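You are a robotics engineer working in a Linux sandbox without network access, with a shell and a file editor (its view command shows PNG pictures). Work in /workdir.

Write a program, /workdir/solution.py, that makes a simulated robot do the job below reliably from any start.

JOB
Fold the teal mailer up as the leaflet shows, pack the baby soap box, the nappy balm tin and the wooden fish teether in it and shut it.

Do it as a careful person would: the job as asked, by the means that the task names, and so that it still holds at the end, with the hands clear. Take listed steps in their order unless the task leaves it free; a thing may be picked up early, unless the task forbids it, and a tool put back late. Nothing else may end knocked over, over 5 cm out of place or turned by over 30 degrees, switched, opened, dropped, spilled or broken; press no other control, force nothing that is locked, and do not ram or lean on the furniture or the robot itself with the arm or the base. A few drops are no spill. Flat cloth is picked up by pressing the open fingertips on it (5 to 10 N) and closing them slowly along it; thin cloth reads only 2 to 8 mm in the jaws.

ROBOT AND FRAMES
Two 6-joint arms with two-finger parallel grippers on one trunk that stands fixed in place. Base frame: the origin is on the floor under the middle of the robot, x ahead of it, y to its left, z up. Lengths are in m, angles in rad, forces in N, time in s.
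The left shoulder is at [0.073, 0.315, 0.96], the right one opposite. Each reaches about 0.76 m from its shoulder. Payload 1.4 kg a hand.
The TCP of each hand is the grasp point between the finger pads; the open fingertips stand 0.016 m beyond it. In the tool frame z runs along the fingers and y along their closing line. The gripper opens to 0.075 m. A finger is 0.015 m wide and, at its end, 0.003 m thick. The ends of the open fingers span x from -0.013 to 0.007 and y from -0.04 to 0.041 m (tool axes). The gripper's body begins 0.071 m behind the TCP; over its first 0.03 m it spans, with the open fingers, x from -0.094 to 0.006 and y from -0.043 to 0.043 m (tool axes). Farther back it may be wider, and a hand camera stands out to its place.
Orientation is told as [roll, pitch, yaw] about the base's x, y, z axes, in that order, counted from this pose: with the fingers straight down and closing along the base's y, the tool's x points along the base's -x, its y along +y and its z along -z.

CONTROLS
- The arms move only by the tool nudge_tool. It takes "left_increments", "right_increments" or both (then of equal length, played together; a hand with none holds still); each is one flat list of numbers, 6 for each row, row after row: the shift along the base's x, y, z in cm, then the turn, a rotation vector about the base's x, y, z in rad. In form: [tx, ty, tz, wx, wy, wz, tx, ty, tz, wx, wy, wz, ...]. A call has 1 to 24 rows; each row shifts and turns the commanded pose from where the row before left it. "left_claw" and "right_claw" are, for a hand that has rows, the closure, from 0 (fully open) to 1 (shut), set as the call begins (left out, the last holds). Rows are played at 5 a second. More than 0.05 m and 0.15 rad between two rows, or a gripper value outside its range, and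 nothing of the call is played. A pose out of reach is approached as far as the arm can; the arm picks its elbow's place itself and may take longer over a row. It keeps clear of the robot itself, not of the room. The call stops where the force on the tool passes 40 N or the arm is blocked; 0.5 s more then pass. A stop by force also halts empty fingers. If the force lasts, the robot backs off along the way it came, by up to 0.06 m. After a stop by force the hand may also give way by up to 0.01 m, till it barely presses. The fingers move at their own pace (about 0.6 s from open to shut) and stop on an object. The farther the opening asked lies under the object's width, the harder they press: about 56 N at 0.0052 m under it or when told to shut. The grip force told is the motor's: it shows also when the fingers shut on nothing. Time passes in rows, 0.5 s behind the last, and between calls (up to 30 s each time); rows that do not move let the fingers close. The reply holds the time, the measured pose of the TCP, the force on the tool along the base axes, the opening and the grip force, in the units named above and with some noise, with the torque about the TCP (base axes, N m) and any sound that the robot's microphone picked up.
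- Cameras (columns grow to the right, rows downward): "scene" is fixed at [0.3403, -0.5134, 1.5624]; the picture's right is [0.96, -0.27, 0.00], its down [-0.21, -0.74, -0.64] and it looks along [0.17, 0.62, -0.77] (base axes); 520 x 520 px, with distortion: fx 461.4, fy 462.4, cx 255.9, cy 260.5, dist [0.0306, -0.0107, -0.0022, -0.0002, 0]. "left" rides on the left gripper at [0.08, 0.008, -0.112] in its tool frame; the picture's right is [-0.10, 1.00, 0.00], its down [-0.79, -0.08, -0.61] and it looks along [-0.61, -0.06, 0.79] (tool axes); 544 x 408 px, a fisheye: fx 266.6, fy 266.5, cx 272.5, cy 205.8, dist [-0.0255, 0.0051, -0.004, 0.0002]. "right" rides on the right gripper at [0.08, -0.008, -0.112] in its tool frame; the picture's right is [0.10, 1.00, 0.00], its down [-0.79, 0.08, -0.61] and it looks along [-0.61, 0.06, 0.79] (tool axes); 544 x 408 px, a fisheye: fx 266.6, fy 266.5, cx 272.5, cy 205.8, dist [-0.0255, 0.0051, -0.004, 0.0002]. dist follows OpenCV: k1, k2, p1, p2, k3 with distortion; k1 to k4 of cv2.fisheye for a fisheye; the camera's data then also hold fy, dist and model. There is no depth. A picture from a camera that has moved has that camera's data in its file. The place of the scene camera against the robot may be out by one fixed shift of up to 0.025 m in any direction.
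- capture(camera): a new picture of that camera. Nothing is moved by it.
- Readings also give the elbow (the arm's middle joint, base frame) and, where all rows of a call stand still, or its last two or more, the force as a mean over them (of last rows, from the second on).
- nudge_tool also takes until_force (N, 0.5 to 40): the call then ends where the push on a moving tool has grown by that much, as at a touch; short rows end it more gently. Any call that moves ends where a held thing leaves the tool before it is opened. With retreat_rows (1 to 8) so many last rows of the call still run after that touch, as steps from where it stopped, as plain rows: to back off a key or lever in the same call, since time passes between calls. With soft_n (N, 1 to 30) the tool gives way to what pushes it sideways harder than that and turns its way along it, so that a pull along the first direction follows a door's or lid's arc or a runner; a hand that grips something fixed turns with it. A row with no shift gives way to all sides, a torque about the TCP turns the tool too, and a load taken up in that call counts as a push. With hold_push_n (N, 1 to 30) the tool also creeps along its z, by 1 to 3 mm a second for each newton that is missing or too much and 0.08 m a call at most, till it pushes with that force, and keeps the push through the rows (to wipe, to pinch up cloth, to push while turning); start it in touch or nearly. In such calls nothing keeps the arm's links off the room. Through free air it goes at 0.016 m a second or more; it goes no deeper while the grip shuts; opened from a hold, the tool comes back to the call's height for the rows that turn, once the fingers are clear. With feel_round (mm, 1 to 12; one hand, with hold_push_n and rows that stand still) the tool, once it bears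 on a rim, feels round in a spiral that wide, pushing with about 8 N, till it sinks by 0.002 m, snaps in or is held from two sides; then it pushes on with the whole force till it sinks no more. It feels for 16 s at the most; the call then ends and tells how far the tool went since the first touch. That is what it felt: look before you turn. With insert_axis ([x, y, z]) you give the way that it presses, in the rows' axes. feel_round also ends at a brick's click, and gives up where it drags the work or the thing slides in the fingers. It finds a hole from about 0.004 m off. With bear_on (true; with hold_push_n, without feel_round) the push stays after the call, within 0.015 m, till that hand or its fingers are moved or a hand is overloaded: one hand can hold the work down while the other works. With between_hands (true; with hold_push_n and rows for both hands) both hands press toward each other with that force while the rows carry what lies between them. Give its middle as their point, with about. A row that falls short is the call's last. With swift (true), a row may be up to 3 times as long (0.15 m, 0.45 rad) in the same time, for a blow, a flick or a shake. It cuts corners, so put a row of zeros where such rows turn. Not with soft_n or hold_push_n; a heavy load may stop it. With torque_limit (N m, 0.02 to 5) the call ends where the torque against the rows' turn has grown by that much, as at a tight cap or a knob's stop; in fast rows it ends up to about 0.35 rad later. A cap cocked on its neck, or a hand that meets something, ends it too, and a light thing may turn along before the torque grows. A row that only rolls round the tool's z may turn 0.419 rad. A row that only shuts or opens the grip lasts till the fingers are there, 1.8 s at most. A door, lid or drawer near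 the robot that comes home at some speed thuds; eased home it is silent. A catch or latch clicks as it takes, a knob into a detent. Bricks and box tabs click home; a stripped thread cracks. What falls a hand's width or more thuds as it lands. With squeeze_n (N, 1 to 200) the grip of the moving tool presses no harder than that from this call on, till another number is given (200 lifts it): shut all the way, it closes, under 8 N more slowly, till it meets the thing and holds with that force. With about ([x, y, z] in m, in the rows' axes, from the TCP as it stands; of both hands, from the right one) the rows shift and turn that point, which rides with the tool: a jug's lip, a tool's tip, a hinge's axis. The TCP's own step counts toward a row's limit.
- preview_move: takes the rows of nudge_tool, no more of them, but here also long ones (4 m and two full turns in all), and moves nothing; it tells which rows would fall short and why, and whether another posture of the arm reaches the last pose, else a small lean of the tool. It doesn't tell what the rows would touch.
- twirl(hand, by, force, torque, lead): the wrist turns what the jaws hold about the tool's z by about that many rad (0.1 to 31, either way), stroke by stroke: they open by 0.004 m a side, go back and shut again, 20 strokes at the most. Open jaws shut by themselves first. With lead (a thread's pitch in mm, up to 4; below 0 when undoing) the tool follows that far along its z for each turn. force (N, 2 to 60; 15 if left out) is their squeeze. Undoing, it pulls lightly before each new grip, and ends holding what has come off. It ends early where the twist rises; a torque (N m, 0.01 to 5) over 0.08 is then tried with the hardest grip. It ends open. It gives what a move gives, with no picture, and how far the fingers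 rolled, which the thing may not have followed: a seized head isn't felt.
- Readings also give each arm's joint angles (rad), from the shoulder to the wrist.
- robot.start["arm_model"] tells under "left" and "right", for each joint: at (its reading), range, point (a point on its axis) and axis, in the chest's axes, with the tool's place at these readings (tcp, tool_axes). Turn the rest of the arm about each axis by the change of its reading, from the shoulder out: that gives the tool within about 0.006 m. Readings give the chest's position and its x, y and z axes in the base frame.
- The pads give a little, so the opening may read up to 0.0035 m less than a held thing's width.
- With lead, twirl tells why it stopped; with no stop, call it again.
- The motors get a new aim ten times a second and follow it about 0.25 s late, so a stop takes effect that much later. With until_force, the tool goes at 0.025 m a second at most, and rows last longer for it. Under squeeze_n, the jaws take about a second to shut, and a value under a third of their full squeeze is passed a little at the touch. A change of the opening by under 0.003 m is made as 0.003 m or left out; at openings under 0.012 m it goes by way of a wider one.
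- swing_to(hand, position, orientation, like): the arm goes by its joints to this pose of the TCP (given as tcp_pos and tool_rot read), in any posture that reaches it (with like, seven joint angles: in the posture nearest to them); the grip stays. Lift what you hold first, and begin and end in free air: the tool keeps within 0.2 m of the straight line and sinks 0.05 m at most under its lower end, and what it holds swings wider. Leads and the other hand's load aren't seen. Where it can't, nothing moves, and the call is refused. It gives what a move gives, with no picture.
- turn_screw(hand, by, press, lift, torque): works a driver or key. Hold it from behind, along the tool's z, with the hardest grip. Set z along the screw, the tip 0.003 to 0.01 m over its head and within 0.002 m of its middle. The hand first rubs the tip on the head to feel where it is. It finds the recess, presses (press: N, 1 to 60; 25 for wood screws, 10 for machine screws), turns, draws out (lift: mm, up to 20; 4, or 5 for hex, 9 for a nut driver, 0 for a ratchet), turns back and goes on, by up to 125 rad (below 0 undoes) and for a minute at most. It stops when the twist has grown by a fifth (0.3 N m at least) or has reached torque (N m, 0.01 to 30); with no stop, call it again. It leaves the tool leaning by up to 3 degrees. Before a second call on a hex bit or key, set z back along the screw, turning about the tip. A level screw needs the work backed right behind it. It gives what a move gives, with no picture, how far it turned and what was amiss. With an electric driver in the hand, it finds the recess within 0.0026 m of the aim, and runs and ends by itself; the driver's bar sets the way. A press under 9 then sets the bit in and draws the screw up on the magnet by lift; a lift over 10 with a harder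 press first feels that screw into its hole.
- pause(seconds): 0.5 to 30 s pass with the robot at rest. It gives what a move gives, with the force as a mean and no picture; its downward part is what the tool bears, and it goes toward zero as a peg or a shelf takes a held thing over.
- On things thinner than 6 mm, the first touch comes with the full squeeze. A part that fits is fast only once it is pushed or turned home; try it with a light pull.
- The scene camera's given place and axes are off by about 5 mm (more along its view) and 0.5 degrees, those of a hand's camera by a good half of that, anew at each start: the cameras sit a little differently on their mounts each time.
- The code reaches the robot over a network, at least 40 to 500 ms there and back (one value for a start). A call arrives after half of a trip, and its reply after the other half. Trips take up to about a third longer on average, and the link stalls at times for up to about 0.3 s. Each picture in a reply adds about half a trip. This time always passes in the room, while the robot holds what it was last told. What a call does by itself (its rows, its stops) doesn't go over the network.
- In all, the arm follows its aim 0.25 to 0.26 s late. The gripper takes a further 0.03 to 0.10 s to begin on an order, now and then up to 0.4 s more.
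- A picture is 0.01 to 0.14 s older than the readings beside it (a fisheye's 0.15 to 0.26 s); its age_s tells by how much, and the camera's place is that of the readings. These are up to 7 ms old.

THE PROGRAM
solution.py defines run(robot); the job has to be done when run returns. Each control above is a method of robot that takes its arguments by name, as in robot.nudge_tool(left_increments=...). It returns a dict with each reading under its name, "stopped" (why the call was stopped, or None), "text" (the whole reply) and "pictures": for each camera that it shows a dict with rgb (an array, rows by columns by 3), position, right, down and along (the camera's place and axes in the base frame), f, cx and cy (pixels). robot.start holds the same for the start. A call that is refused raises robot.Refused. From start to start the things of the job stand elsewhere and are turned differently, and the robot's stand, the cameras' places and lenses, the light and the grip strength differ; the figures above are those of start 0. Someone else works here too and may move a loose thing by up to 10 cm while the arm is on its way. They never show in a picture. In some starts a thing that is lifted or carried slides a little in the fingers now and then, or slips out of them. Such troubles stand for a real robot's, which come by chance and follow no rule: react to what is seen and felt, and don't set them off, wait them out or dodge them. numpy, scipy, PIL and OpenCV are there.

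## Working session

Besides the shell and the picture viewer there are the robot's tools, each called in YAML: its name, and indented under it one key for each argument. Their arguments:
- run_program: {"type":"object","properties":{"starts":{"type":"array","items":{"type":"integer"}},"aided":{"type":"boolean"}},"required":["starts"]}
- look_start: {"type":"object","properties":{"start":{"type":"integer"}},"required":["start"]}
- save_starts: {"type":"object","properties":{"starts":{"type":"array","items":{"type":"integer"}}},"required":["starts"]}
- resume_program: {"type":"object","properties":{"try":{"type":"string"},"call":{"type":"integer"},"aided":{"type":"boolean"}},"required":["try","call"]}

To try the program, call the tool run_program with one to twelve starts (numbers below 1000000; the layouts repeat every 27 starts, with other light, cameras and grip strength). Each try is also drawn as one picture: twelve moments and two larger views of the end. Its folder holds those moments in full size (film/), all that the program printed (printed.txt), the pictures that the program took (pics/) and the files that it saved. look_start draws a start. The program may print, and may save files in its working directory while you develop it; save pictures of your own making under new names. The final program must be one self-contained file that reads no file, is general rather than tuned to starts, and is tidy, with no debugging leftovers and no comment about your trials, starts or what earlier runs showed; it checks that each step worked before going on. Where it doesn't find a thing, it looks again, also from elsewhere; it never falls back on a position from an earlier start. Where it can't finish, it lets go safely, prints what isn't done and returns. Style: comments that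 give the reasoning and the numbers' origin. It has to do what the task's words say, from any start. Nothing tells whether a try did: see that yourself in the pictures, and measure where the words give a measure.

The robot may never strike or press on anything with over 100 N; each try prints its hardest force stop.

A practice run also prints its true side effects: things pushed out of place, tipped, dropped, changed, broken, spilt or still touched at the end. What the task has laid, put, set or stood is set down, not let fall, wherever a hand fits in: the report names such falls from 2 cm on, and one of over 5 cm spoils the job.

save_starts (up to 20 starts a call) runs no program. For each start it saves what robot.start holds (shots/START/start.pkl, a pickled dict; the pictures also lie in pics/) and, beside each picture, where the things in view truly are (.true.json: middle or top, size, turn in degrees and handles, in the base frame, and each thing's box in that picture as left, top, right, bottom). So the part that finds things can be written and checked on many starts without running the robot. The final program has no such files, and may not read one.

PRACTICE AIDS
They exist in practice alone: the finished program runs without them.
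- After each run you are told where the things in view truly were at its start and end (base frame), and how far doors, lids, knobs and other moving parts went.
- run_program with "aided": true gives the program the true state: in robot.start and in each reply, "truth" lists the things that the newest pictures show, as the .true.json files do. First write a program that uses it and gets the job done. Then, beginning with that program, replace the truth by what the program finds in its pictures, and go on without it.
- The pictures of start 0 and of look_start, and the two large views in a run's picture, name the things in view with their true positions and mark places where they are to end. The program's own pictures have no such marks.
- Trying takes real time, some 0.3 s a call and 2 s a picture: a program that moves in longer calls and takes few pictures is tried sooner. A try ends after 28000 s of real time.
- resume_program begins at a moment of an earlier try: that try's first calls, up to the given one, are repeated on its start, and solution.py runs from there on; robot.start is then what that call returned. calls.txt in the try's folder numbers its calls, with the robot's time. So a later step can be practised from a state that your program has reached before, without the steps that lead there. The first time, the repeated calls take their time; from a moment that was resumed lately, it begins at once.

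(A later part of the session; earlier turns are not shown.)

```bash
cd /workdir; cat src/p0_head.py src/p1_mailer.py src/p2_arm.py
```

```text
"""Fold the teal mailer, pack the soap box, the balm tin and the fish teether, and shut it.

Lengths are in mm, angles in degrees (joints in rad) and forces in N. The mailer's frame has its
origin on the table under the middle of the floor panel, u to the right, v towards the lid, z up.
Every move is written for the right hand; the left hand plays its mirror image.

The arms read several degrees off and give way by some mm a newton. So they are first calibrated on
the flat blank, the mailer is measured again before each fold, and a push is commanded as a place
plus the force wanted there.
"""
import re

import cv2
import numpy as np
from scipy.spatial.transform import Rotation

TABLE = 740.0  # usual table height; what is left over goes into the arms' calibration


class Failed(Exception):
    """A step did not have the effect that it should."""


# ---------------------------------------------------------------------------------- geometry

def spin(axis, rad):
    x, y, z = axis
    c, s = np.cos(rad), np.sin(rad)
    k = 1 - c
    return np.array([[c + x * x * k, x * y * k - z * s, x * z * k + y * s],
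                     [y * x * k + z * s, c + y * y * k, y * z * k - x * s],
                     [z * x * k - y * s, z * y * k + x * s, c + z * z * k]])


def rx(a):
    return spin((1, 0, 0), np.radians(a))


def ry(a):
    return spin((0, 1, 0), np.radians(a))


def rz(a):
    return spin((0, 0, 1), np.radians(a))


def from_vector(w):
    return Rotation.from_rotvec(np.array(w, float)).as_matrix()


def turn_between(A, B):
    """Rotation vector that takes the pose A to the pose B."""
    return Rotation.from_matrix(B[:3, :3] @ A[:3, :3].T).as_rotvec()


def at(p=(0, 0, 0), R=np.eye(3)):
    M = np.eye(4)
    M[:3, :3], M[:3, 3] = R, p
    return M


def about(p, R):
    """The turn R about the point p."""
    return at(p - R @ np.array(p, float), R)


def inverse(M):
    return at(-M[:3, :3].T @ M[:3, 3], M[:3, :3].T)


def apply(M, points):
    return np.asarray(points, float) @ M[:3, :3].T + M[:3, 3]


def shift(M, *d):
    return at(M[:3, 3] + d, M[:3, :3])


def backed(M, d):
    """The hand's pose M drawn back along its fingers."""
    return M @ at((0, 0, -d))


def blend(A, B, t):
    return at(A[:3, 3] + t * (B - A)[:3, 3], from_vector(t * turn_between(A, B)) @ A[:3, :3])


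def on_table(x, y, yaw):
    return at((x, y, TABLE), rz(yaw))


def yaw_of(M):
    return np.degrees(np.arctan2(M[1, 0], M[0, 0]))


def wrap(a):
    return (a + 180) % 360 - 180


def norm(v):
    return float(np.linalg.norm(v))


def attitude(camera, back=0, side=0):
    """Fingers down and the hand's camera towards the azimuth `camera` (-90 is the robot's side).

    `back` leans the hand's body towards its camera, `side` a quarter turn to the left of that.
    """
    return rz(camera) @ rx(-side) @ ry(back) @ np.diag([1.0, -1.0, -1.0])


def pose(point, *lean):
    return at(point, attitude(*lean))


# -------------------------------------------------------------------------------- the mailer

HALF = 1.4  # half the card's thickness; the creases lie in its middle


def cutting_plan():
    """Panels as name: (parent, point on the crease, its axis, outline, the outline's cut edges).

    The sizes are those of the flat blank, measured in rectified pictures. A positive angle folds
    a panel the way that the leaflet shows.
    """
    def both(half):
        return half + [(-u, v) for u, v in half[::-1]]

    plan = {
        'floor': (None, (0, 0), (1, 0), both([(103.3, -54), (103.3, 54)]), []),
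        'front': ('floor', (0, -54), (-1, 0), both([(11.5, -112.6), (99.8, -112.6), (99.8, -54)]),
                  [0, 4]),
        'back': ('floor', (0, 54), (1, 0), both([(99.8, 54), (99.8, 111.9)]), []),
        'lid': ('back', (0, 111.9), (1, 0), both([(92.3, 111.9), (92.3, 216.6)]), []),
        'tuck': ('lid', (0, 216.6), (1, 0),
                 both([(88.5, 216.6), (86.5, 254), (82, 264), (72, 269.7)]), range(7)),
    }
    ear = [(99.8, 57), (146, 57), (150.3, 61), (150.3, 94.3), (126.3, 109.1), (99.8, 110.6)]
    wing = [(92.3, 113.5), (100, 115), (110, 120), (122, 131), (133, 145.3), (141, 159),
            (141, 194), (92.3, 210.2)]
    for s, side in ((1, ' right'), (-1, ' left')):
        for name, parent, outline, cuts in (
                ('front ear', 'front', [(u, -v) for u, v in ear], range(5)),
                ('back ear', 'back', ear, range(5)),
                ('outer', 'floor', [(103.3, -56.1), (161.4, -56.1), (161.4, 56.1), (103.3, 56.1)],
                 [0, 2]),
                ('top', 'outer' + side, [(161.4, -52), (168.1, -52), (168.1, 52), (161.4, 52)], []),
                ('inner', 'top' + side,
                 [(168.1, -52.1), (224.9, -49.1), (224.9, 49.1), (168.1, 52.1)], range(3)),
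                ('wing', 'lid', wing, range(7))):
            plan[name + side] = (parent, (s * outline[0][0], 0), (0, -s),
                                 [(s * u, v) for u, v in outline], cuts)
    return {name: (parent, np.r_[point, 0.0], np.r_[axis, 0.0], np.array(outline, float), cuts)
            for name, (parent, point, axis, outline, cuts) in plan.items()}


PANELS = cutting_plan()
NAMES = list(PANELS)
MIDDLE = (0, 45, 0)  # the flat blank's centre of area
OUTLINE = np.vstack([np.c_[p[3], np.zeros(len(p[3]))] for p in PANELS.values()])


def panel(name, *angles):
    """A panel's frame, given the angles of the creases from the floor out to it."""
    if name == 'floor':
        return at((0, 0, HALF))
    parent, point, axis = PANELS[name][:3]
    return panel(parent, *angles[:-1]) @ about(point, spin(axis, np.radians(angles[-1])))


def panel_frames(angles):
    """For each panel, the transform from the flat blank's coordinates to the mailer's frame."""
    frames = {'floor': at((0, 0, HALF))}
    for name in NAMES[1:]:
        parent, point, axis = PANELS[name][:3]
        frames[name] = frames[parent] @ about(point, spin(axis, np.radians(angles.get(name, 0))))
    return frames


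def carried_by(hinge):
    """Which panels move when this crease is folded."""
    moved = {hinge}
    for name in NAMES:
        if PANELS[name][0] in moved:
            moved.add(name)
    return np.array([name in moved for name in NAMES])


def edge_samples():
    """A point every 5 mm round each panel: its panel, place, outward normal, and if it is cut."""
    rows = []
    for k, (_, _, _, outline, cuts) in enumerate(PANELS.values()):
        for i, (a, b) in enumerate(zip(outline, np.roll(outline, -1, 0))):
            out = np.array([b[1] - a[1], a[0] - b[0]]) / norm(b - a)
            out *= np.sign(out @ (a - outline.mean(0)))
            n = max(1, int(norm(b - a) / 5))
            rows += [(k, np.r_[a + (b - a) * (j + 0.5) / n, 0], np.r_[out, 0], i in cuts)
                     for j in range(n)]
    return [np.array(column) for column in zip(*rows)]


EDGE_PANEL, EDGE_POINT, EDGE_OUT, EDGE_CUT = edge_samples()


def crosses(frames, eye, points, skip=None):
    """For each point, how far along the sight line from `eye` the first panel is (1 = the point)."""
    first = np.full(len(points), np.inf)
    for k, M in enumerate(frames):
        back = inverse(M)
        o = apply(back, eye)
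        d = apply(back, points) - o
        t = -o[2] / np.where(np.abs(d[:, 2]) < 1e-9, 1e-9, d[:, 2])
        outline = PANELS[NAMES[k]][3]
        side = np.roll(outline, -1, 0) - outline
        rel = (o[:2] + t[:, None] * d[:, :2])[:, None] - outline
        area = side[:, 0] * rel[..., 1] - side[:, 1] * rel[..., 0]
        hit = (t > 0) & ((area >= 0).all(1) | (area <= 0).all(1))
        if skip is not None:
            hit &= skip != k
        first = np.where(hit, np.minimum(first, t), first)
    return first


# ---------------------------------------------------------------------------------- the arms

JOINTS = [0, 1, 3, 4, 5, 6]  # the third of the seven readings belongs to no real joint
TIP = at((2, 0, 16.5))       # the fingertips' middle in the tool frame
# Newton metres for a radian between a joint's aim and its motor, and radians that a newton metre
# bends behind the motor: found by pushing on the table.
STIFFNESS = np.array([300, 400, 350, 16, 15, 11.0])
FLEX = np.array([0.001, 0.0011, 0.0011, 0.005, 0.005, 0.005])


class Arm:
    """Kinematics of one arm, from its joints to the fingertips, and the errors of its readings."""

    def __init__(self, start, name):
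        model = start['arm_model'][name]
        chest = at(1000 * np.array(start['chest position']))
        self.zero = np.array(model['at'])[JOINTS]
        self.limits = np.array(model['range'])[JOINTS]
        self.points = apply(chest, 1000 * np.array(model['point'])[JOINTS])
        self.axes = np.array(model['axis'], float)[JOINTS]
        self.axes /= np.linalg.norm(self.axes, axis=1, keepdims=True)
        tool = Rotation.from_matrix(np.array(model['tool_axes']).T).as_matrix()
        self.tool = chest @ at(1000 * np.array(model['tcp']), tool) @ TIP
        self.errors = USUAL_ERRORS.copy()
        # With all joints at zero the arm stands upright, which shows its link lengths.
        M, p, axes = self.forward(np.zeros(6))
        wrist, forearm = np.r_[p[5, 0], p[4, 1:]], p[3] - p[2]
        self.sense = np.sign(axes[0, 2])
        self.shoulder = np.array([p[1, 0] - p[0, 0], p[1, 2]])
        self.links = p[2, 2] - p[1, 2], np.hypot(forearm[0], forearm[2]), wrist[2] - p[3, 2]
        self.crank = np.arctan2(forearm[0], forearm[2])
        self.wrist = apply(inverse(M), wrist)

    def forward(self, q):
        """The fingertips' pose, and a point on each joint's axis with its direction."""
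        R, p, points, axes = np.eye(3), np.zeros(3), [], []
        for point, axis, angle in zip(self.points, self.axes, q - self.zero):
            points.append(R @ point + p)
            axes.append(R @ axis)
            R = R @ spin(axis, angle)
            p = points[-1] - R @ point
        return at(p, R) @ self.tool, np.array(points), np.array(axes)

    def solve(self, M):
        """Joints for the pose M, and the margin to the nearest limit (below 0: out of reach)."""
        upper, fore, last = self.links
        wrist = apply(M, self.wrist)
        out = wrist[:2] - self.points[0, :2]
        azimuth = np.arctan2(out[1], out[0])
        R = spin((0, 0, 1), -azimuth) @ M[:3, :3]
        z = R[:, 2]
        pitch = np.arctan2(z[0], z[2]) % (2 * np.pi)
        aim = np.array([norm(out) - last * np.sin(pitch), wrist[2] - last * np.cos(pitch)])
        aim -= self.shoulder
        bend = np.arccos(np.clip((aim @ aim - upper ** 2 - fore ** 2) / (2 * upper * fore), -1, 1))
        lift = np.arctan2(*aim) - np.arctan2(fore * np.sin(bend), upper + fore * np.cos(bend))
        elbow = bend - self.crank
        x = np.array([np.cos(pitch), 0, -np.sin(pitch)])
        roll = np.arctan2(np.cross(x, R[:, 0]) @ z, x @ R[:, 0])
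        q = np.array([self.sense * azimuth, lift, elbow, pitch - lift - elbow,
                      np.arccos(np.clip(self.sense * z[1], -1, 1)), self.sense * roll])
        slack = np.minimum(q - self.limits[:, 0], self.limits[:, 1] - q).min()
        return q, min(slack, (upper + fore - norm(aim)) / 125)

    def levers(self, q):
        """Metres that the fingertips move for a radian of each joint."""
        M, points, axes = self.forward(q)
        return np.cross(axes, M[:3, 3] - points) / 1000

    def weights(self, q):
        """Gravity's torque on each joint; rough masses will do, as the calibration scales it."""
        M, p, axes = self.forward(q)
        centres = np.array([(p[1] + p[2]) / 2, (p[2] + p[3]) / 2, p[4], p[5],
                            apply(M, (-46, 0, -100))])
        loads = np.outer([1.4, 1.0, 0.45, 0.4, 0.6], [0, 0, -0.0098])
        return np.array([axes[i] @ np.cross(centres - p[i], loads)[max(i - 1, 0):].sum(0)
                         for i in range(6)])

    def misreading(self, q):
        return self.errors[OFFSETS] + self.errors[BENDING] * self.weights(q)

    def stand(self):
        """How the arm's foot truly stands against its drawing."""
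        return shift(about(self.points[0], from_vector([*self.errors[TILT], 0])), *self.errors[FOOT])

    def truly(self, q):
        """The fingertips' true pose when the joints read q."""
        return self.stand() @ self.forward(q + self.misreading(q))[0]

    def camera(self):
        """The camera's true pose against its drawing."""
        return at(self.errors[LENS], from_vector(self.errors[GAZE]))


# An arm's errors: its camera's place (mm) and aim, its foot's place (mm) and tilt, each joint's
# zero, and its bending (rad for a newton metre); with their means and spreads on such arms.
LENS, GAZE, FOOT, TILT, OFFSETS, BENDING = np.split(np.arange(23), [3, 6, 9, 11, 17])
USUAL_ERRORS = np.r_[np.zeros(10), -0.015, 0, 0.008, -0.004, 0, 0, 0,
                     0, 0.0004, 0.0009, 0.0063, 0.009, 0]
ERROR_SPREAD = np.r_[[3] * 3, [0.005] * 3, 8, 5, 3, 0.005, 0.01, [0.012] * 3, [0.04] * 3,
                     1e-5, 0.0003, 0.0003, 0.001, 0.002, 1e-5]
```

```bash
cd /workdir; cat src/p3_view.py
```

```text
# ------------------------------------------------------------------------------------ seeing

def block(xs, ys, zs):
    return np.array([(x, y, z) for x in xs for y in ys for z in zs], float)


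def hand_parts(opening):
    """Convex parts of a hand in the fingertips' frame, after the sizes given for the gripper."""
    profile = [(3, 0), (-4, 0), (-44, -44), (-96, -70), (3, -40), (3, -80), (-96, -80)]
    parts = [np.array([(x, s * (opening / 2 + t), z) for x, z in profile for t in (0, 2 - 0.31 * z)])
             for s in (1, -1)]
    parts.append(block((-96, 8), np.linspace(-52, 52, 7), (-76, -98, -120)))
    parts.append(block((-78, -14), (-32, 0, 32), (-110, -160, -210)))
    return parts


class View:
    """One picture with the camera's pose, its tealness, and where the robot is in the way."""

    def __init__(self, picture, pose):
        self.lens, self.pose, self.rgb = picture, pose, picture['rgb']
        soft = cv2.GaussianBlur(self.rgb.astype(np.float32), (0, 0), 0.7)
        # Green and blue over red, against the brightness: card reads about 0.5, in shadow too,
        # and wood, the things and the robot read 0 or less.
        self.teal = (soft[..., 1:].mean(-1) - soft[..., 0]) / (soft.mean(-1) + 12)
        self.clear = np.zeros(self.teal.shape, np.uint8)
        self.clear[3:-3, 3:-3] = 1
        if picture['model'] == 'fisheye':  # its picture ends in a circle
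            rows, columns = np.indices(self.teal.shape)
            self.clear[np.hypot(columns - picture['cx'], rows - picture['cy']) > 262] = 0

    def project(self, points):
        x, y, z = np.moveaxis(apply(inverse(self.pose), points), -1, 0)
        lens, k = self.lens, self.lens['dist']
        if lens['model'] == 'fisheye':
            r = np.hypot(x, y) + 1e-9
            t = np.minimum(np.arctan2(r, z), 1.5)
            scale = t * np.polyval([k[3], k[2], k[1], k[0], 1], t * t) / r
        else:
            z = np.maximum(z, 1)
            scale = np.polyval([k[1], k[0], 1], np.minimum((x * x + y * y) / (z * z), 1)) / z
        return np.stack([lens['f'] * x * scale + lens['cx'], lens['fy'] * y * scale + lens['cy']], -1)

    def hide(self, part):
        if apply(inverse(self.pose), part)[:, 2].max() > 20:
            hull = cv2.convexHull(np.int32(np.clip(self.project(part), -2000, 2000)))
            cv2.fillConvexPoly(self.clear, hull, 0)
            cv2.polylines(self.clear, [hull], True, 0, 7)

    @staticmethod
    def sample(image, pixels):
        pixels = np.float32(pixels)
        return cv2.remap(image, pixels[..., 0], pixels[..., 1], cv2.INTER_LINEAR)

    def rectify(self, image, plane, size, step):
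        """`image` seen square on to the plane z = 0 of a frame, rows along its y."""
        u, v = np.meshgrid(*[(np.arange(n) - (n - 1) / 2) * step for n in size])
        return self.sample(image, self.project(apply(plane, np.stack([u, v, 0 * u], -1))))


class Fit:
    """The folded mailer laid over one picture by its edges, where teal ends.

    The unknowns are the mailer's place on the table, a small error of the camera's pose, and the
    creases named in `spreads`; each is tied to its first guess by its spread.
    """

    def __init__(self, view, box, angles, spreads, slide, camera=(1.5, 0.35)):
        self.view, self.guess, self.hinges = view, (box, angles), list(spreads)
        self.spread = np.r_[slide, slide, slide / 2.5, [camera[0]] * 3, [camera[1]] * 3,
                            list(spreads.values())]
        self.x = np.zeros(len(self.spread))
        for doubt in (1, 0.8, 0.6, 0.4, 0.25, 0.15, 0.08, 0.04, 0.02):
            self.improve(doubt)
        self.stray = self.stray_pixels(self.place())
        self.score = np.where(self.matched, 0.3, -1).sum() - self.stray / 25

    def place(self):
        x, (box, angles) = self.x, self.guess
        self.box = shift(box @ at(R=rz(x[2])), x[0], x[1], 0)
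        self.angles = {**angles, **{h: angles.get(h, 0) + d for h, d in zip(self.hinges, x[9:])}}
        # Moving the mailer about the camera is the same as moving the camera the other way.
        self.error = shift(about(self.view.pose[:3, 3], from_vector(np.radians(x[6:9]))), *x[3:6])
        return np.array([self.error @ self.box @ M for M in panel_frames(self.angles).values()])

    def edges(self, frames):
        """The edge samples that the camera should see, with their pixels and outward normals."""
        view, eye, M = self.view, self.view.pose[:3, 3], frames[EDGE_PANEL]
        points = np.einsum('nij,nj->ni', M[:, :3, :3], EDGE_POINT) + M[:, :3, 3]
        out, face = np.einsum('nij,nj->ni', M[:, :3, :3], EDGE_OUT), M[:, :3, 2]
        sight = points - eye
        range_ = np.linalg.norm(sight, axis=1)
        sight /= range_[:, None]
        facing = (face * sight).sum(1)
        across = np.cross(np.cross(face, out), sight)
        across /= np.linalg.norm(across, axis=1, keepdims=True) + 1e-9
        across *= np.sign((across * out).sum(1))[:, None]
        # A cut edge is brown, so teal ends at the near face; a crease is teal all round.
        points += HALF * np.where(EDGE_CUT[:, None], -np.sign(facing)[:, None] * face, across)
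        pixel = range_ / view.lens['f']
        seen = crosses(frames, eye, points, EDGE_PANEL) > 1 - 4 / range_
        alone = np.isinf(crosses(frames, eye, points + across * (2 + 3 * pixel)[:, None]))
        brown = EDGE_CUT & (-(out * sight).sum(1) * 2 * HALF > 1.5 * pixel)
        brown &= crosses(frames, eye, points + 3 * out, EDGE_PANEL) > 1 + 4 / range_
        pixels = view.project(points)
        free = view.sample(view.clear, pixels[None])[0] > 0
        use = np.flatnonzero(seen & (alone | brown) & free & (np.abs(facing) > 0.07))
        points, pixels = points[use], pixels[use]
        slope = np.stack([view.project(points + e) - pixels for e in np.eye(3)], -1)
        along = np.einsum('nij,nj->ni', slope, np.cross(face, out)[use])
        normals = along[:, ::-1] * [1, -1] / (np.linalg.norm(along, axis=1, keepdims=True) + 1e-9)
        gain = np.einsum('ni,nij->nj', normals, slope)
        sign = np.sign((gain * across[use]).sum(1))[:, None]
        return EDGE_PANEL[use], points, pixels, normals * sign, gain * sign

    def improve(self, doubt):
        frames = self.place()
        self.panels, points, pixels, normals, gain = self.edges(frames)
        self.matched, self.doubt = np.zeros(len(points), bool), np.diag(self.spread ** 2)
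        if len(points) < 5:
            return

        def swing(axis, point):
            return np.radians((gain * np.cross(axis, points - point)).sum(1))

        columns = [gain[:, 0], gain[:, 1], swing((0, 0, 1), self.box[:3, 3]), *gain.T]
        columns += [swing(axis, self.view.pose[:3, 3]) for axis in np.eye(3)]
        for hinge in self.hinges:
            M, (_, point, axis, _, _) = frames[NAMES.index(hinge)], PANELS[hinge]
            columns.append(swing(M[:3, :3] @ axis, apply(M, point)) * carried_by(hinge)[self.panels])
        J = np.array(columns).T

        # Seek each edge along its normal, as far as the doubt that is left could have moved it.
        reach = np.clip(doubt * np.linalg.norm(J * self.spread, axis=1), 1.5, 25)
        steps = np.arange(-int(2 * reach.max()) - 2, int(2 * reach.max()) + 2.1, 0.5)
        line = pixels[:, None] + steps[:, None] * normals[:, None]
        teal, clear = self.view.sample(self.view.teal, line), self.view.sample(self.view.clear, line)
        teal = np.clip(teal, -0.1, 0.5)
        drop = (teal[:, :-6] - teal[:, 6:]) * (teal[:, :-6] > 0.15) * clear[:, :-6] * clear[:, 6:]
        steps = steps[3:-3]
        best = np.argmax(drop * np.exp(-0.5 * (steps / reach[:, None]) ** 2), 1)
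        near = drop * (np.abs(steps - steps[best, None]) <= 2)
        found = near.max(1) > 0.15
        miss = (near ** 2 @ steps) / ((near ** 2).sum(1) + 1e-9)

        # Neighbouring samples err together, so four of them count as one with a pixel's error.
        left, prior = miss, np.diag(self.spread ** -2.0)
        for width in (1, 0.6, 0.4):
            weight = found / (1 + (left / (1 + width * reach)) ** 2) ** 2 / (4 + reach ** 2)
            inform = J.T @ (J * weight[:, None]) + prior
            step = np.linalg.solve(inform, J.T @ (weight * miss) - prior @ self.x)
            left = miss - J @ step
        self.x = self.x + step
        self.matched = found & (np.abs(left) < 1.5)
        self.doubt, self.pixels = np.linalg.inv(inform), pixels

    def stray_pixels(self, frames):
        """How many pixels are teal without card to explain them, or the other way round."""
        M = frames[EDGE_PANEL]
        pixels = self.view.project(np.einsum('nij,nj->ni', M[:, :3, :3], EDGE_POINT) + M[:, :3, 3])
        card = np.zeros_like(self.view.clear)
        for k in range(len(NAMES)):
            cv2.fillPoly(card, [np.int32(16 * np.clip(pixels[EDGE_PANEL == k], -2000, 2000))], 1, shift=4)
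        wrong = (card ^ (self.view.teal > 0.12)) & self.view.clear
        return int(cv2.morphologyEx(wrong, cv2.MORPH_OPEN, np.ones((4, 4), np.uint8)).sum())

    def good(self, share):
        return self.matched.sum() >= max(40, share * len(self.matched))

    def support(self, name):
        """How many edge samples that turn with this crease were found, and how many were due."""
        mine = carried_by(name)[self.panels]
        return int(self.matched[mine].sum()), int(mine.sum())


def likely_places(view, box, angles):
    """Where else the mailer may stand: the places at which most of its faces fall on teal."""
    frames = np.array(list(panel_frames(angles).values()))[EDGE_PANEL[::2]]
    inside = (EDGE_POINT - 5 * EDGE_OUT)[::2]
    points = np.einsum('nij,nj->ni', frames[:, :3, :3], inside) + frames[:, :3, 3]
    vote = np.float32(np.where(view.teal > 0.15, 1, -2) * (view.clear > 0))
    moves = block(range(-120, 121, 10), range(-120, 121, 10), [0])
    best = []
    for turn in range(-40, 41, 8):
        M = box @ at(R=rz(turn))
        scores = view.sample(vote, view.project(apply(M, points) + moves[:, None])).sum(1)
        best.append((scores.max(), shift(M, *moves[scores.argmax()])))
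    return [M for _, M in sorted(best, key=lambda hit: -hit[0])[:3]]


def measure(view, box, angles, spreads, slide):
    """The best fit from several first guesses, since one fit finds only edges that are near."""
    def better(fit, others):
        other = max(others, key=lambda other: other.score)
        return other if other.score > fit.score + 9 else fit

    fit = Fit(view, box, angles, spreads, slide)
    if not fit.good(0.7):
        fit = better(fit, [Fit(view, M, angles, spreads, 8) for M in likely_places(view, box, angles)])
    for _ in range(3):
        before = fit
        for hinge in sorted(spreads, key=NAMES.index):
            found, due = fit.support(hinge)
            if spreads[hinge] > 4 and (due - found > max(5, 0.25 * due) or due < 8):
                fit = better(fit, [Fit(view, fit.box, {**fit.angles, hinge: guess}, spreads, slide)
                                   for guess in range(-45, 130, 18)])
        if fit is before:
            break
    return fit


def find_blank(view):
    """The flat blank's rough pose: its shape is slid and turned over the rectified table."""
    step, half = 6.0, 47  # the blank reaches 250 mm from its middle
    centre, size = (480, 50), (2 * half + 121,) * 2
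    plane = at((*centre, TABLE + 2 * HALF))
    teal = view.rectify(view.teal, plane, size, step)
    vote = np.where(teal > 0.15, 1, -1) * (view.rectify(view.clear, plane, size, step) > 0)
    best = (-np.inf,)
    for yaw in range(0, 360, 4):
        shape = np.zeros((2 * half + 1,) * 2, np.uint8)
        for panel in PANELS.values():
            corners = (panel[3] - MIDDLE[:2]) @ rz(yaw)[:2, :2].T / step + half
            cv2.fillPoly(shape, [np.int32(corners * 16)], 1, shift=4)
        template = 2.0 * shape - cv2.dilate(shape, np.ones((9, 9), np.uint8))
        scores = cv2.matchTemplate(np.float32(vote), np.float32(template), cv2.TM_CCORR)
        _, score, _, corner = cv2.minMaxLoc(scores)
        if score > best[0]:
            middle = centre + (np.array(corner) + half - (size[0] - 1) / 2) * step
            best = score, on_table(*middle, yaw) @ inverse(at(MIDDLE))
    return best[1]
```

```bash
cd /workdir; cat src/p3b_things.py src/p3c_calibration.py src/p4_hand.py
```

```text
class Thing:
    """A thing to pack: its outline about its middle, long side along x, and where it lies."""

    HEIGHT = 18.5

    def __init__(self, name, half, tint, width, waist, slot):
        self.name, self.slot = name, slot
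        self.width, self.waist = width, waist  # how wide it is where it is gripped, and that x
        self.outline = np.array(half + [(x, -y) for x, y in half[::-1]], float)
        self.tint = np.array(tint, np.float32)  # how it stands out from wood, in Lab
        self.round = len(half) > 10
        self.pose, self.packed = None, False

    def stencils(self, yaw, drop, step):
        """Its edges by doubled direction, and its face against a ring round it.

        `drop` is how far its foot seems shifted from its top, which shows one side wall.
        """
        half = int(62 / step)
        corners = self.outline @ rz(yaw)[:2, :2].T
        edges = np.zeros((2 * half + 1,) * 2 + (2,), np.float32)
        for a, b in zip(corners, np.roll(corners, -1, 0)):
            out = np.array([b[1] - a[1], a[0] - b[0]]) / norm(b - a)
            line = a + (b - a) * np.linspace(0, 1, int(2 * norm(b - a) / step) + 2)[:, None]
            doubled = np.array([out[0] ** 2 - out[1] ** 2, 2 * out[0] * out[1]])
            walled = out @ drop > 3
            for moved, weight in ((drop, 0.4 * walled), (0, 1 - 0.3 * walled)):
                x, y = np.int32(np.round((line + moved) / step + half)).clip(0, 2 * half).T
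                np.add.at(edges, (y, x), doubled * weight * norm(b - a) / len(line))
        face = np.zeros(edges.shape[:2], np.uint8)
        cv2.fillPoly(face, [np.int32((corners / step + half) * 16)], 1, shift=4)
        ring = cv2.dilate(face, np.ones((2 * int(14 / step) + 1,) * 2, np.uint8)) - face
        return edges / np.linalg.norm(edges, axis=2).sum(), face / face.sum(), ring / ring.sum()

    def match(self, view, centre, radius, step, yaws):
        """The best score, up to 1.5, and pose for its top face within `radius` of `centre`."""
        n = 2 * (int(radius / step) + int(62 / step)) + 1
        rgb, teal, clear = (view.rectify(image, at(centre), (n, n), step)
                            for image in (view.rgb, view.teal, view.clear))
        lab = np.float32(cv2.cvtColor(rgb, cv2.COLOR_RGB2LAB))
        soft = cv2.GaussianBlur(lab * np.float32([0.5, 1.5, 1.5]), (0, 0), 0.8)
        gy, gx = np.gradient(soft, axis=(0, 1))
        xx, xy, yy = [(a * b).sum(-1) * (clear > 0) for a, b in ((gx, gx), (gx, gy), (gy, gy))]
        grain = np.dstack([xx - yy, 2 * xy]) / (xx + yy + 6 * step)[..., None]
        grain = np.float32(np.dstack([grain, teal > 0.1]))  # a teal face counts against it
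        tint = lab @ self.tint
        bare = (teal < 0.1) & (clear > 0)
        tint = np.float32(np.where(bare, tint, np.median(tint[bare]) if bare.any() else 0))
        eye = view.pose[:3, 3] - centre
        drop = eye[:2] * self.HEIGHT / (eye[2] + self.HEIGHT)
        best = (-np.inf, None)
        for yaw in yaws[:1] if self.round else yaws:
            edges, face, ring = self.stencils(yaw, drop, step)
            stands_out = cv2.matchTemplate(tint, np.float32(face - ring), cv2.TM_CCORR)
            scores = cv2.matchTemplate(grain, np.float32(np.dstack([edges, -face])), cv2.TM_CCORR)
            _, score, _, corner = cv2.minMaxLoc(scores + 0.5 * np.tanh(stands_out / 8))
            if score > best[0]:
                offset = (np.array(corner) - int(radius / step)) * step
                best = score, at((*(centre[:2] + offset), centre[2] - self.HEIGHT), rz(yaw))
        return best

    def seek(self, view, near, radius):
        """Its score and pose, sought on the level of the point `near`: roughly, then finely."""
        top = np.array([0, 0, self.HEIGHT])
        _, rough = self.match(view, near + top, radius, 3.0, np.arange(0, 360, 8))
        return self.match(view, rough[:3, 3] + top, 14, 1.0, yaw_of(rough) + np.arange(-8, 9, 2))


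def things_to_pack():
    """Soap and fish lie crosswise at the mailer's ends, and the tin goes between them last."""
    disc = [(25 * np.cos(a), 25 * np.sin(a)) for a in np.radians(np.arange(7.5, 180, 15))]
    fish = [(44, 2), (25, 21), (20, 23), (14, 22), (-22.5, 6), (-40, 17.5), (-44, 15)]
    return [Thing('baby soap box', [(37.5, 24), (-37.5, 24)], (0, -0.3, 0.7), 48, 0, 42),
            Thing('wooden fish teether', fish, (0.08, -0.3, 0.8), 44, 15, 42),
            Thing('nappy balm tin', disc, (0.05, 0.8, -0.5), 48, 0, 0)]


class Calibration:
    """A Kalman filter over both arms' errors and the flat blank's place (x, y, yaw)."""

    UNMODELLED = np.diag([0.3] * 3 + [0.06] * 3) ** 2  # mm and degrees that the model leaves over

    def __init__(self, hands):
        self.hands, self.blank = hands, None
        self.spread = np.r_[ERROR_SPREAD, ERROR_SPREAD, 100, 100, 30]
        self.doubt = np.diag(self.spread ** 2)

    def forget_blank(self):
        self.doubt[-3:] = self.doubt[:, -3:] = 0
        self.doubt[-3:, -3:] = np.diag(self.spread[-3:] ** 2)

    def adopt(self, x):
        self.hands[0].arm.errors, self.hands[1].arm.errors = np.split(x[:-3], 2)
        self.blank = on_table(*x[-3:])

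    def learn(self, hand, fit):
        """Take in one picture; refuse it if the blank can't be where it was thought to be."""
        seen, q = inverse(fit.error @ fit.box) @ fit.view.pose, hand.joints()

        def miss(x):
            self.adopt(x)
            A, B = self.blank @ seen, hand.arm.truly(q) @ hand.mount @ hand.arm.camera()
            return np.r_[(B - A)[:3, 3], np.degrees(turn_between(A, B))]

        blank = fit.box if self.blank is None else self.blank
        x = prior = np.r_[self.hands[0].arm.errors, self.hands[1].arm.errors, blank[:2, 3],
                          yaw_of(blank)]
        for _ in range(3):
            now, steps = miss(x), 1e-3 * self.spread
            H = np.array([miss(x + step) - now for step in np.diag(steps)]).T / steps
            expected = H @ self.doubt @ H.T + fit.doubt[3:9, 3:9] / 3 + self.UNMODELLED
            gain = self.doubt @ H.T @ np.linalg.inv(expected)
            news = now + H @ (prior - x)
            x = prior - gain @ news
        self.surprise = news @ np.linalg.solve(expected, news)  # about 6 by chance
        self.adopt(x if self.surprise < 60 else prior)
        if self.surprise < 60:
            self.doubt = self.doubt - gain @ expected @ gain.T
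        return self.surprise < 60

    def sight(self, hand, view):
        """Find the flat blank in a picture and learn from it."""
        fit = None if self.blank is None else Fit(view, self.blank, {}, {}, 1e-3, (12, 2.5))
        if fit is None or not fit.good(0.75):
            fit = Fit(view, find_blank(view), {}, {}, 1e-3, (12, 2.5))
        if not fit.good(0.75):
            return False
        if self.learn(hand, fit):
            return True
        self.forget_blank()
        return self.learn(hand, fit)


# ------------------------------------------------------------------------------------ moving

FREE = np.zeros(3)
ROW = (30, 0.125)  # mm and rad in one row, safely under the robot's limits
HOME = on_table(400, 0, -90)  # where both arms reach all of the mailer
REST = pose((330, -40, 200), -90, 5)  # beside it, out of the other arm's way


class Hand:
    """One hand. Poses are its fingertips', in the mailer's frame, mirrored for the left hand."""

    def __init__(self, rig, name):
        self.rig, self.name, self.side = rig, name, ' ' + name
        self.arm = Arm(rig.robot.start, name)
        self.flip = np.diag([1.0 if name == 'right' else -1.0, 1, 1, 1])
        self.sag = np.zeros(3)  # how far the arm comes to rest from its command
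        self.jaws = 75          # the opening last asked for
        self.restart()

    def restart(self):
        """Take the measured pose as the command, as the robot does after a stop."""
        self.command, self.aim, self.push = self.read(), self.place(), FREE

    def read(self):
        reply = self.rig.reply
        R = Rotation.from_euler('xyz', reply[self.name + '_tool_rot']).as_matrix()
        return at(1000 * np.array(reply[self.name + '_tcp_pos']), R @ np.diag([-1.0, 1, -1]))

    def joints(self):
        return self.arm.solve(self.read() @ TIP)[0]

    def load(self):
        reply = self.rig.reply
        return np.array(reply.get(self.name + '_mean force', reply[self.name + '_wrist_force']))

    def place(self):
        """Where the fingertips truly are, in the base frame."""
        q, load = self.joints(), self.load()
        load = load * np.clip(norm(load) / 3 - 1, 0, 1)  # the first 3 N are joint friction
        return self.arm.truly(q + FLEX * (self.arm.levers(q) @ load))

    def axes(self):
        return (self.rig.box @ self.flip)[:3, :3]

    def to_base(self, M):
        return self.rig.box @ self.flip @ M @ np.diag([1, self.flip[0, 0], 1, 1])

    def to_own(self, M):
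        return self.flip @ inverse(self.rig.box) @ M @ np.diag([1, self.flip[0, 0], 1, 1])

    def fixed(self, M):
        """The pose that M would be with the mailer at HOME."""
        return self.flip @ inverse(self.rig.box) @ HOME @ self.flip @ M

    def goal(self):
        return self.to_own(self.aim)

    def tip(self):
        return self.to_own(self.place())[:3, 3]

    def force(self):
        return self.axes().T @ self.load()

    def opening(self):
        return 1000 * self.rig.reply[self.name + '_opening']

    def margin(self, *poses):
        """The least room that these poses leave to the joints' limits and the robot's trunk."""
        room = []
        for M in map(self.to_base, poses):
            corners = apply(M, [(78, 0, -128), (-46, 0, -206), (-92, 0, -96)])
            trunk = np.maximum(corners[:, 0] - 190, corners[:, 2] - 920).min()
            room += [self.arm.solve(inverse(self.arm.stand()) @ M)[1], trunk / 125]
        return min(room)

    def order(self, M, push):
        """The command that brings the fingertips to M (base frame) while they push with `push`."""
        true, margin = self.arm.solve(inverse(self.arm.stand()) @ M)
        if margin < -0.1:
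            raise Failed('a pose is out of the reach of the %s arm' % self.name)
        q = true - self.arm.misreading(true - self.arm.misreading(true))
        q += (1 / STIFFNESS + FLEX) * (self.arm.levers(q) @ push)
        return shift(self.arm.forward(q)[0] @ inverse(TIP), *-self.sag)

    def plan(self, keys, step):
        """Commands through the keys, each a pose or a (pose, force), `step` mm apart."""
        rows = []
        for key in keys:
            M, push = key if isinstance(key, tuple) else (key, FREE)
            M, push, A = self.to_base(M), self.axes() @ push, self.aim
            n = int(np.ceil(max(1, norm((M - A)[:3, 3]) / step, norm(push - self.push) / 5,
                                norm(turn_between(A, M)) / min(0.12, 0.012 * step))))
            rows += [self.order(blend(A, M, t), self.push + t * (push - self.push))
                     for t in np.arange(1, n + 1) / n]
            self.aim, self.push = M, push
        return rows

    def move(self, *keys, step=10, jaws=None, **options):
        self.rig.play({self: self.plan(keys, step)}, {self: jaws}, **options)

    def travel(self, *keys, jaws=None):
        """A quick move through free air, which also shows how far the arm sags."""
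        self.move(*keys, step=35, jaws=jaws)
        self.sag = self.sag + 0.3 * ((self.read() - self.command)[:3, 3] - self.sag)

    def arc(self, M):
        """The way to M by even joint turns, which stays within reach, kept from dipping."""
        a, b = self.arm.solve(self.aim)[0], self.arm.solve(self.to_base(M))[0]
        n, floor = int(np.abs(b - a).max() / 0.3) + 1, min(self.goal()[2, 3], M[2, 3])
        keys = [self.to_own(self.arm.forward(a + (b - a) * i / n)[0]) for i in range(1, n)]
        return [shift(K, 0, 0, max(0, floor - K[2, 3])) for K in keys] + [M]

    def fly(self, M, jaws=None):
        self.travel(*self.arc(M), jaws=jaws)

    def rise(self, z):
        if self.goal()[2, 3] < z:
            self.move(shift(self.goal(), 0, 0, z - self.goal()[2, 3]), step=20)

    def rest(self):
        if norm((self.goal() - self.fixed(REST))[:3, 3]) > 20:
            self.rise(130)
            self.fly(self.fixed(REST))

    def grip(self, jaws, **options):
        self.rig.play({self: [self.command]}, {self: jaws}, **options)

    def holds_card(self):
        return self.jaws == 0 and 1.2 < self.opening() < 5

    def pinch(self, what):
        self.grip(0)
        if not self.holds_card():
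            raise Failed('the %s hand missed the %s' % (self.name, what))

    def relax(self):
        """Stop pushing, and stay where the fingertips are."""
        self.aim, self.push = self.place(), FREE
        self.move(self.goal())

    def withdraw(self, jaws, distance):
        if self.push.any():
            self.relax()
        self.grip(jaws)
        self.move(backed(self.goal(), distance), step=12)

    def press_on(self, M, press):
        """Hold the card down with shut fingertips."""
        self.rise(M[2, 3] + 30)
        self.fly(shift(M, 0, 0, 30), jaws=0)
        self.touch(M, press)

    def touch(self, M, press):
        """Step down until the fingers bear near M, press there, and return the pose of the touch."""
        self.move(shift(M, 0, 0, 5))
        idle = min(2, self.force()[2])
        for z in np.arange(2, -14, -2.5):
            self.move(shift(M, 0, 0, z))
            if self.force()[2] > max(7, idle + 6):  # clear of the joints' friction
                break
        M = at(self.tip(), M[:3, :3])
        self.aim, self.push = self.to_base(M), -self.load()
        self.move((M, (0, 0, -press)))
        return M

    def follow(self, M, push, most=14):
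        """Go to M against a crease; return the push that should make up for the lag, and the lag."""
        self.move((M, push), step=8)
        lag = M[:3, 3] - self.tip()
        levers = self.arm.levers(self.joints()) @ self.axes()
        give = 1000 * levers.T @ (levers * (1 / STIFFNESS + FLEX)[:, None])
        push = push + 0.8 * np.linalg.solve(give + np.eye(3), lag)
        return push * min(1, most / (norm(push) + 1e-9)), norm(lag)

    def parts(self, own_camera):
        """The arm as convex parts in the base frame, for masking it in pictures."""
        M, parts = self.place(), hand_parts(self.opening())
        if own_camera:
            return [apply(M, part) for part in parts]
        parts.append(block((-20, 98), (-22, 22), (-108, -150)))
        cube, joints = block(*[(-42, 42)] * 3), self.arm.forward(self.joints())[1]
        return ([apply(M, part) for part in parts]
                + [np.vstack([a + cube, b + cube]) for a, b in zip(joints[1:], joints[2:])])


class Rig:
    """The robot's two hands and cameras, and what is known of the mailer."""

    def __init__(self, robot):
        self.robot, self.reply = robot, robot.start
        self.box, self.angles = HOME, {}
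        self.left, self.right = self.hands = Hand(self, 'left'), Hand(self, 'right')
        self.soap, self.fish, self.tin = self.things = things_to_pack()
        self.calibration = Calibration(self.hands)
        self.carried, self.heard = None, ''

    def other(self, hand):
        return self.left if hand is self.right else self.right

    def call(self, control, **arguments):
        try:
            self.reply = getattr(self.robot, control)(**arguments)
        except self.robot.Refused as refusal:
            raise Failed('the robot refused a move: %s' % refusal)
        self.heard += ' '.join(re.findall(r'heard: (.*)', self.reply['text']))

    def play(self, paths, jaws, **options):
        """Send the hands' commands as rows of increments, 24 at a time."""
        paths = {hand: list(path) for hand, path in paths.items()}
        while any(paths.values()):
            arguments, sent = {}, {}
            for hand, path in paths.items():
                sent[hand] = rows = [hand.command]
                while path and len(rows) <= 24:
                    A, B = rows[-1], path[0]
                    size = max(norm((B - A)[:3, 3]) / ROW[0], norm(turn_between(A, B)) / ROW[1])
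                    rows.append(path.pop(0) if size <= 1 else blend(A, B, 1 / np.ceil(size)))
            for hand, rows in sent.items():
                rows += rows[-1:] * (max(map(len, sent.values())) - len(rows))
                arguments[hand.name + '_increments'] = [
                    float(x) for A, B in zip(rows, rows[1:])
                    for x in np.r_[(B - A)[:3, 3] / 10, turn_between(A, B)]]
                if jaws.get(hand) is not None:
                    hand.jaws = jaws[hand]
                    arguments[hand.name + '_claw'] = float(1 - np.clip(hand.jaws, 0, 75) / 75)
            self.call('nudge_tool', **arguments, **options)
            for hand, rows in sent.items():
                hand.command = rows[-1]
            text = self.reply['text']
            if 'held thing left' in text and not self.carried:
                # Card sliding out of the fingers stops both arms; take up the rest of the rows.
                row = int(re.search(r'stopped in row (\d+)', text).group(1))
                for hand in self.hands:
                    paths[hand] = sent.get(hand, [hand.command] * (row + 1))[row:] + paths.get(hand, [])
                    hand.command = hand.read()
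            elif self.reply['stopped'] or 'short' in text:
                for hand in self.hands:
                    hand.restart()
                raise Failed('a move was stopped (%s)' % (self.reply['stopped'] or 'it fell short'))

    def view(self, hand):
        """A picture from this hand at rest, its camera placed by the arm's calibration."""
        self.call('pause', seconds=0.5)  # the picture is up to 0.26 s older than the readings
        picture = self.robot.capture(camera=hand.name)['pictures'][hand.name]
        axes = Rotation.from_matrix(np.c_[picture['right'], picture['down'], picture['along']])
        hand.mount = inverse(hand.read() @ TIP) @ at(1000 * np.array(picture['position']),
                                                     axes.as_matrix())
        view = View(picture, hand.place() @ hand.mount @ hand.arm.camera())
        for other in self.hands:
            for part in other.parts(other is hand):
                view.hide(part)
        return view
```

```bash
cd /workdir; cat src/p5_table.py
```

```text
# ------------------------------------------------------------------- getting the table ready

# The fingers hide what lies beyond them, so the far part of the table takes a leaning hand.
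LOOKOUTS = [pose((360, -50, 230), -90), pose((370, 70, 220), -90, 22),
            pose((210, -50, 240), -90), pose((220, 70, 240), -90, 22), pose((500, 0, 220), -90, 15)]
# Postures like those of the folding, turned far enough to tell each joint's error from the rest.
POSTURES = [pose((130, -50, 200), -90), pose((60, 0, 130), -90), pose((110, 40, 85), -90, 40, 20),
            pose((150, 60, 75), -90, 0, 60), pose((40, 130, 75), -90, 30, 80),
            pose((60, 40, 90), -135, 20), pose((100, 100, 75), -20, 35),
            pose((60, -50, 75), 0, 30, -55), pose((30, 60, 170), 0, 25, -10)]
GRIP_LEVEL = 5   # fingertips this far above a thing's foot
PACK_LEAN = 28   # lifts the gripper's broad back over the mailer's back wall


def sight_blank(rig, hand):
    """Measure the flat blank from where the hand is, if that is over it, or from the lookouts."""
    for lookout in [None] * bool(hand.goal()[0, 3] < 230) + POSTURES[:1] + LOOKOUTS[2::-1]:
        if lookout is not None:
            rig.other(hand).rest()
            hand.rise(130)
            hand.fly(hand.fixed(lookout))
        if rig.calibration.sight(hand, rig.view(hand)):
            return rig.calibration.blank
    raise Failed('the flat mailer is not to be seen')


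def calibrate(rig):
    for hand in rig.hands:
        hand.fly(REST, jaws=0)
    for hand in rig.hands:
        hand.fly(hand.fixed(POSTURES[0]))
        x, y, _ = apply(sight_blank(rig, hand), MIDDLE)
        rig.box = on_table(np.clip(x - 45, 370, 420), np.clip(y, -60, 80), -90)
        seen = 0
        for M in POSTURES[1:]:
            if hand.margin(M) > 0:
                hand.fly(M)
                seen += rig.calibration.sight(hand, rig.view(hand))
        hand.rest()
        if seen < 4:
            raise Failed('too few pictures calibrate the %s arm' % hand.name)
    # Far enough out to lie on the table, as it did, and near enough to be reached.
    rig.box = on_table(np.clip(x - 90, 378, 410), 0, -90)


def apart(rig, thing, M):
    """How far M is from the nearest other thing; soap and fish pass for each other in a picture."""
    return min([norm((M - other.pose)[:2, 3]) for other in rig.things
                if other is not thing and other.pose is not None] + [np.inf])


def find_things(rig):
    """Look from one lookout after another until each thing has been seen."""
    for lookout in LOOKOUTS:
        for hand in rig.hands:
            sought = [thing for thing in rig.things if thing.pose is None]
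            if sought and hand.margin(hand.fixed(lookout)) > 0:
                hand.rise(130)
                hand.fly(hand.fixed(lookout), jaws=0)
                view = rig.view(hand)
                hand.rest()
                near = np.array([500, view.pose[1, 3], TABLE])
                hits = [(*thing.seek(view, near, 290), thing) for thing in sought]
                for score, M, thing in sorted(hits, key=lambda hit: -hit[0]):
                    if score > 0.88 and apart(rig, thing, M) > 45:
                        thing.pose = M
    for thing in rig.things:
        if thing.pose is None:
            raise Failed('the %s is not to be seen' % thing.name)


def hand_for(rig, point):
    return rig.left if point[1] > rig.box[1, 3] else rig.right


def best_grip(hand, thing, leans):
    """A grip across the thing's narrow side that is well within reach, or None."""
    M = hand.to_own(thing.pose)
    grips = [(min(0.3, hand.margin(G, shift(G, 0, 0, 70))) - abs(lean - PACK_LEAN) / 500
              - abs(wrap(azimuth + 90)) / 5000, G)
             for azimuth in (range(0, 360, 15) if thing.round else yaw_of(M) + np.array([0, 180]))
             for lean in leans for G in [pose(apply(M, (thing.waist, 0, GRIP_LEVEL)), azimuth, lean)]]
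    margin, G = max(grips, key=lambda grip: grip[0])
    return G if margin > 0.04 else None


def pull_pose(hand, thing):
    """Fingertips on a thing's top, leaning to the shoulder; past 43 degrees the pads lift off."""
    M = hand.to_own(thing.pose)
    way = (hand.to_own(at(hand.arm.points[0])) - M)[:3, 3]
    azimuth = np.degrees(np.arctan2(way[1], way[0]))
    return max((pose(apply(M, (x, 0, thing.HEIGHT + 3)), azimuth, lean)
                for lean in (38, 43) for x in (0, -24, 24)),
               key=lambda M: min(0.1, hand.margin(M)))


def pull_closer(hand, thing):
    M = pull_pose(hand, thing)
    way = 70 * rz(yaw_of(M))[:, 0]
    hand.fly(shift(M, 0, 0, 40), jaws=12)
    M = hand.touch(M, 6)
    hand.move((shift(M, *way), (0, 0, -6)), step=6)
    hand.move(shift(M, *way + (0, 0, 40)))
    thing.pose = shift(thing.pose, *hand.axes() @ (0.8 * way))


def sight_thing(rig, hand, thing, G):
    """Look from just above the grip G, or more steeply if glare hides the thing; has it stayed?"""
    was, thing.pose = thing.pose, None
    for lookout in shift(G, 0, 0, 70), pose(G[:3, 3] + (0, 0, 100), yaw_of(G), -8):
        if hand.margin(lookout) > 0:
            hand.fly(lookout, jaws=75)
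            score, M = thing.seek(rig.view(hand), was[:3, 3], 130)
            moved = norm((M - was)[:3, 3])
            # A weak match is believed if it falls just where the thing was seen before.
            if score > np.interp(moved, [5, 15], [0.45, 0.88]) and apart(rig, thing, M) > 45:
                thing.pose = M
                return moved < 12
    return False


def pick(rig, thing, leans):
    """Take the thing up, after a last look from close by. Return the hand, or None."""
    for _ in range(10):
        if thing.pose is None:
            find_things(rig)
        hand = hand_for(rig, thing.pose[:3, 3])
        G = best_grip(hand, thing, leans)
        if G is None and len(leans) == 1:
            return None
        rig.other(hand).rest()
        hand.rise(75)
        if not sight_thing(rig, hand, thing, pull_pose(hand, thing) if G is None else G):
            continue
        G = best_grip(hand, thing, leans)
        if G is None:
            if len(leans) > 1:
                pull_closer(hand, thing)
            continue
        if norm(turn_between(G, hand.goal())) > 0.2:
            hand.fly(shift(G, 0, 0, 70))
        hand.move(shift(G, 0, 0, 30), G, step=12)
        if hand.force()[2] < 9:  # more would be a finger standing on the thing
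            hand.grip(0, squeeze_n=20)
            if abs(hand.opening() - thing.width) < 9:
                rig.carried = hand, thing, inverse(hand.aim) @ thing.pose
                return hand
            hand.grip(75, squeeze_n=200)
    raise Failed('the %s could not be picked up' % thing.name)


def release(rig):
    """Open the carrying hand just enough, and note where that leaves the thing."""
    hand, thing, in_hand = rig.carried
    M, rig.carried = hand.place() @ in_hand, None
    thing.pose = on_table(*M[:2, 3], yaw_of(M))
    hand.grip(thing.width + 12, squeeze_n=200)


def stroke(blank, goal, share):
    """The blank's pose a share of the way to the goal, turning about its middle."""
    return blend(blank @ at(MIDDLE), goal @ at(MIDDLE), share) @ inverse(at(MIDDLE))


def room_for(rig, thing, M, swept):
    """How far a thing at M stays from the folding hands, the sliding blank and the other things."""
    rim = apply(M, np.c_[thing.outline, np.zeros(len(thing.outline))])
    u, v, _ = apply(inverse(rig.box), rim).T
    # The gripper's body comes down to the things' height up to 335 mm beside the side walls.
    return min(np.maximum(np.abs(u) - np.where(v < 90, 335, 270), v - 300).min(),
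               np.linalg.norm(rim[:, None] - swept, axis=2).min() - 25, apart(rig, thing, M) - 95)


def parking_grip(rig, hand, thing, swept, lean):
    """The grip at the free place nearest the middle, where the table is surest to be, or None."""
    for y in range(280, 520, 15):
        for x in range(565, 400, -30):
            M = on_table(x, -y * hand.flip[0, 0], 0)
            G = pose(hand.to_own(M)[:3, 3] + (0, 0, GRIP_LEVEL), -90, lean)
            if room_for(rig, thing, M, swept) > 8 and hand.margin(G, shift(G, 0, 0, 70)) > 0.04:
                return G
    return None


def park(rig, thing, swept):
    """Move a thing to a free place, lying so that it is easy to take. It is carried low."""
    hand = pick(rig, thing, (-12, 0, 14, PACK_LEAN, 40))
    G = parking_grip(rig, hand, thing, swept, -np.degrees(np.arcsin(hand.goal()[2, 0])))
    if G is not None:
        hand.rise(35)
        hand.fly(shift(G, 0, 0, 30))
        hand.move(G)
    release(rig)
    hand.rise(75)


def make_room(rig):
    """Park what lies in the way or is hard to take; tell whether anything was moved."""
    rims = np.vstack([EDGE_POINT[::3], block(range(-80, 81, 40), range(-80, 241, 40), [0])])
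    swept = np.vstack([apply(stroke(rig.calibration.blank, rig.box, t), rims)
                       for t in np.linspace(0, 1, 13)])
    moved = False
    for thing in sorted(rig.things, key=lambda thing: thing.pose[0, 3]):
        hand = hand_for(rig, thing.pose[:3, 3])
        if best_grip(hand, thing, [PACK_LEAN]) is None or room_for(rig, thing, thing.pose, swept) < 0:
            if parking_grip(rig, hand, thing, swept, PACK_LEAN) is not None:
                attempt(rig, park, thing, swept)
                moved = True
    return moved


def press_poses(hand, blank, turn, moves):
    """Fingertip poses 80 mm from the blank's middle, as it is slid by `moves` and turned."""
    shares, arm = np.linspace(-0.5, 0.5, 6), 80 * hand.axes()[:, 0]
    points = [hand.to_own(at(apply(blank, MIDDLE) + (t + 0.5) * moves + rz(turn * t) @ arm))[:3, 3]
              for t in shares]
    azimuths = -90 + hand.flip[0, 0] * turn * shares  # the pads would brake the turn otherwise
    # The hand leads and the fingertips trail: pushed ahead, they would dig in or skip.
    u, v, _ = (points[-1] - points[0]) / norm(points[-1] - points[0])
    return max(([pose((*p[:2], 2 * HALF), azimuth, back - 20 * v, side + 8 * u)
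                 for p, azimuth in zip(points, azimuths)]
                for back, side in ((4, 4), (14, 4), (14, 18), (28, 18), (28, 35))),
               key=lambda path: min(0.12, hand.margin(path[0], path[-1], shift(path[-1], 0, 0, 50))))


def drag(rig, turn, moves):
    """One stroke with both hands' fingertips pressed on the blank."""
    paths = {hand: press_poses(hand, rig.calibration.blank, turn, moves) for hand in rig.hands}
    for hand in rig.hands:
        hand.rise(75)
    rig.play({hand: hand.plan(hand.arc(shift(path[0], 0, 0, 45)), 35)
              for hand, path in paths.items()}, dict.fromkeys(rig.hands, 0))
    for hand, path in paths.items():
        level = hand.touch(path[0], 7)[2, 3] - path[0][2, 3]
        path = [shift(M, 0, 0, level) for M in path]
        ways = np.gradient([M[:3, 3] for M in path], axis=0)
        # The soft wrists have to be led by about the friction that they will meet.
        paths[hand] = [(M, 4 * way / norm(way) - (0, 0, 7)) for M, way in zip(path, ways)]
        paths[hand] += [(path[-1], (0, 0, -3)), shift(path[-1], 0, 0, 40)]
    rig.play({hand: hand.plan(keys, 6) for hand, keys in paths.items()}, {})
    rig.play({hand: hand.plan(hand.arc(hand.fixed(pose((140, -30, 150), -90, 5))), 30)
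              for hand in rig.hands}, {})


def slide_blank(rig):
    """Clear the way, and drag the blank to the working place stroke by stroke."""
    find_things(rig)
    for _ in range(16):
        blank = sight_blank(rig, rig.right)
        moves = apply(rig.box, MIDDLE) - apply(blank, MIDDLE)
        turn = wrap(yaw_of(rig.box) - yaw_of(blank))
        if make_room(rig):
            continue
        if norm(moves) < 12 and abs(turn) < 3:
            rig.box = blank
            return
        if moves[0] > 25:  # it has crept towards the table's edge: first push it back
            turn = 0
        share = 1 / max(1, abs(turn) / 40, norm(moves) / 120)  # the hands have to stay apart
        turn, moves = share * turn, share * moves
        drag(rig, 1.3 * turn, 1.1 * moves)  # the fingertips slip by about that much
        rig.calibration.blank = shift(blank @ about(MIDDLE, rz(turn)), *moves)
        rig.calibration.forget_blank()
    raise Failed('the mailer could not be slid into place')
```

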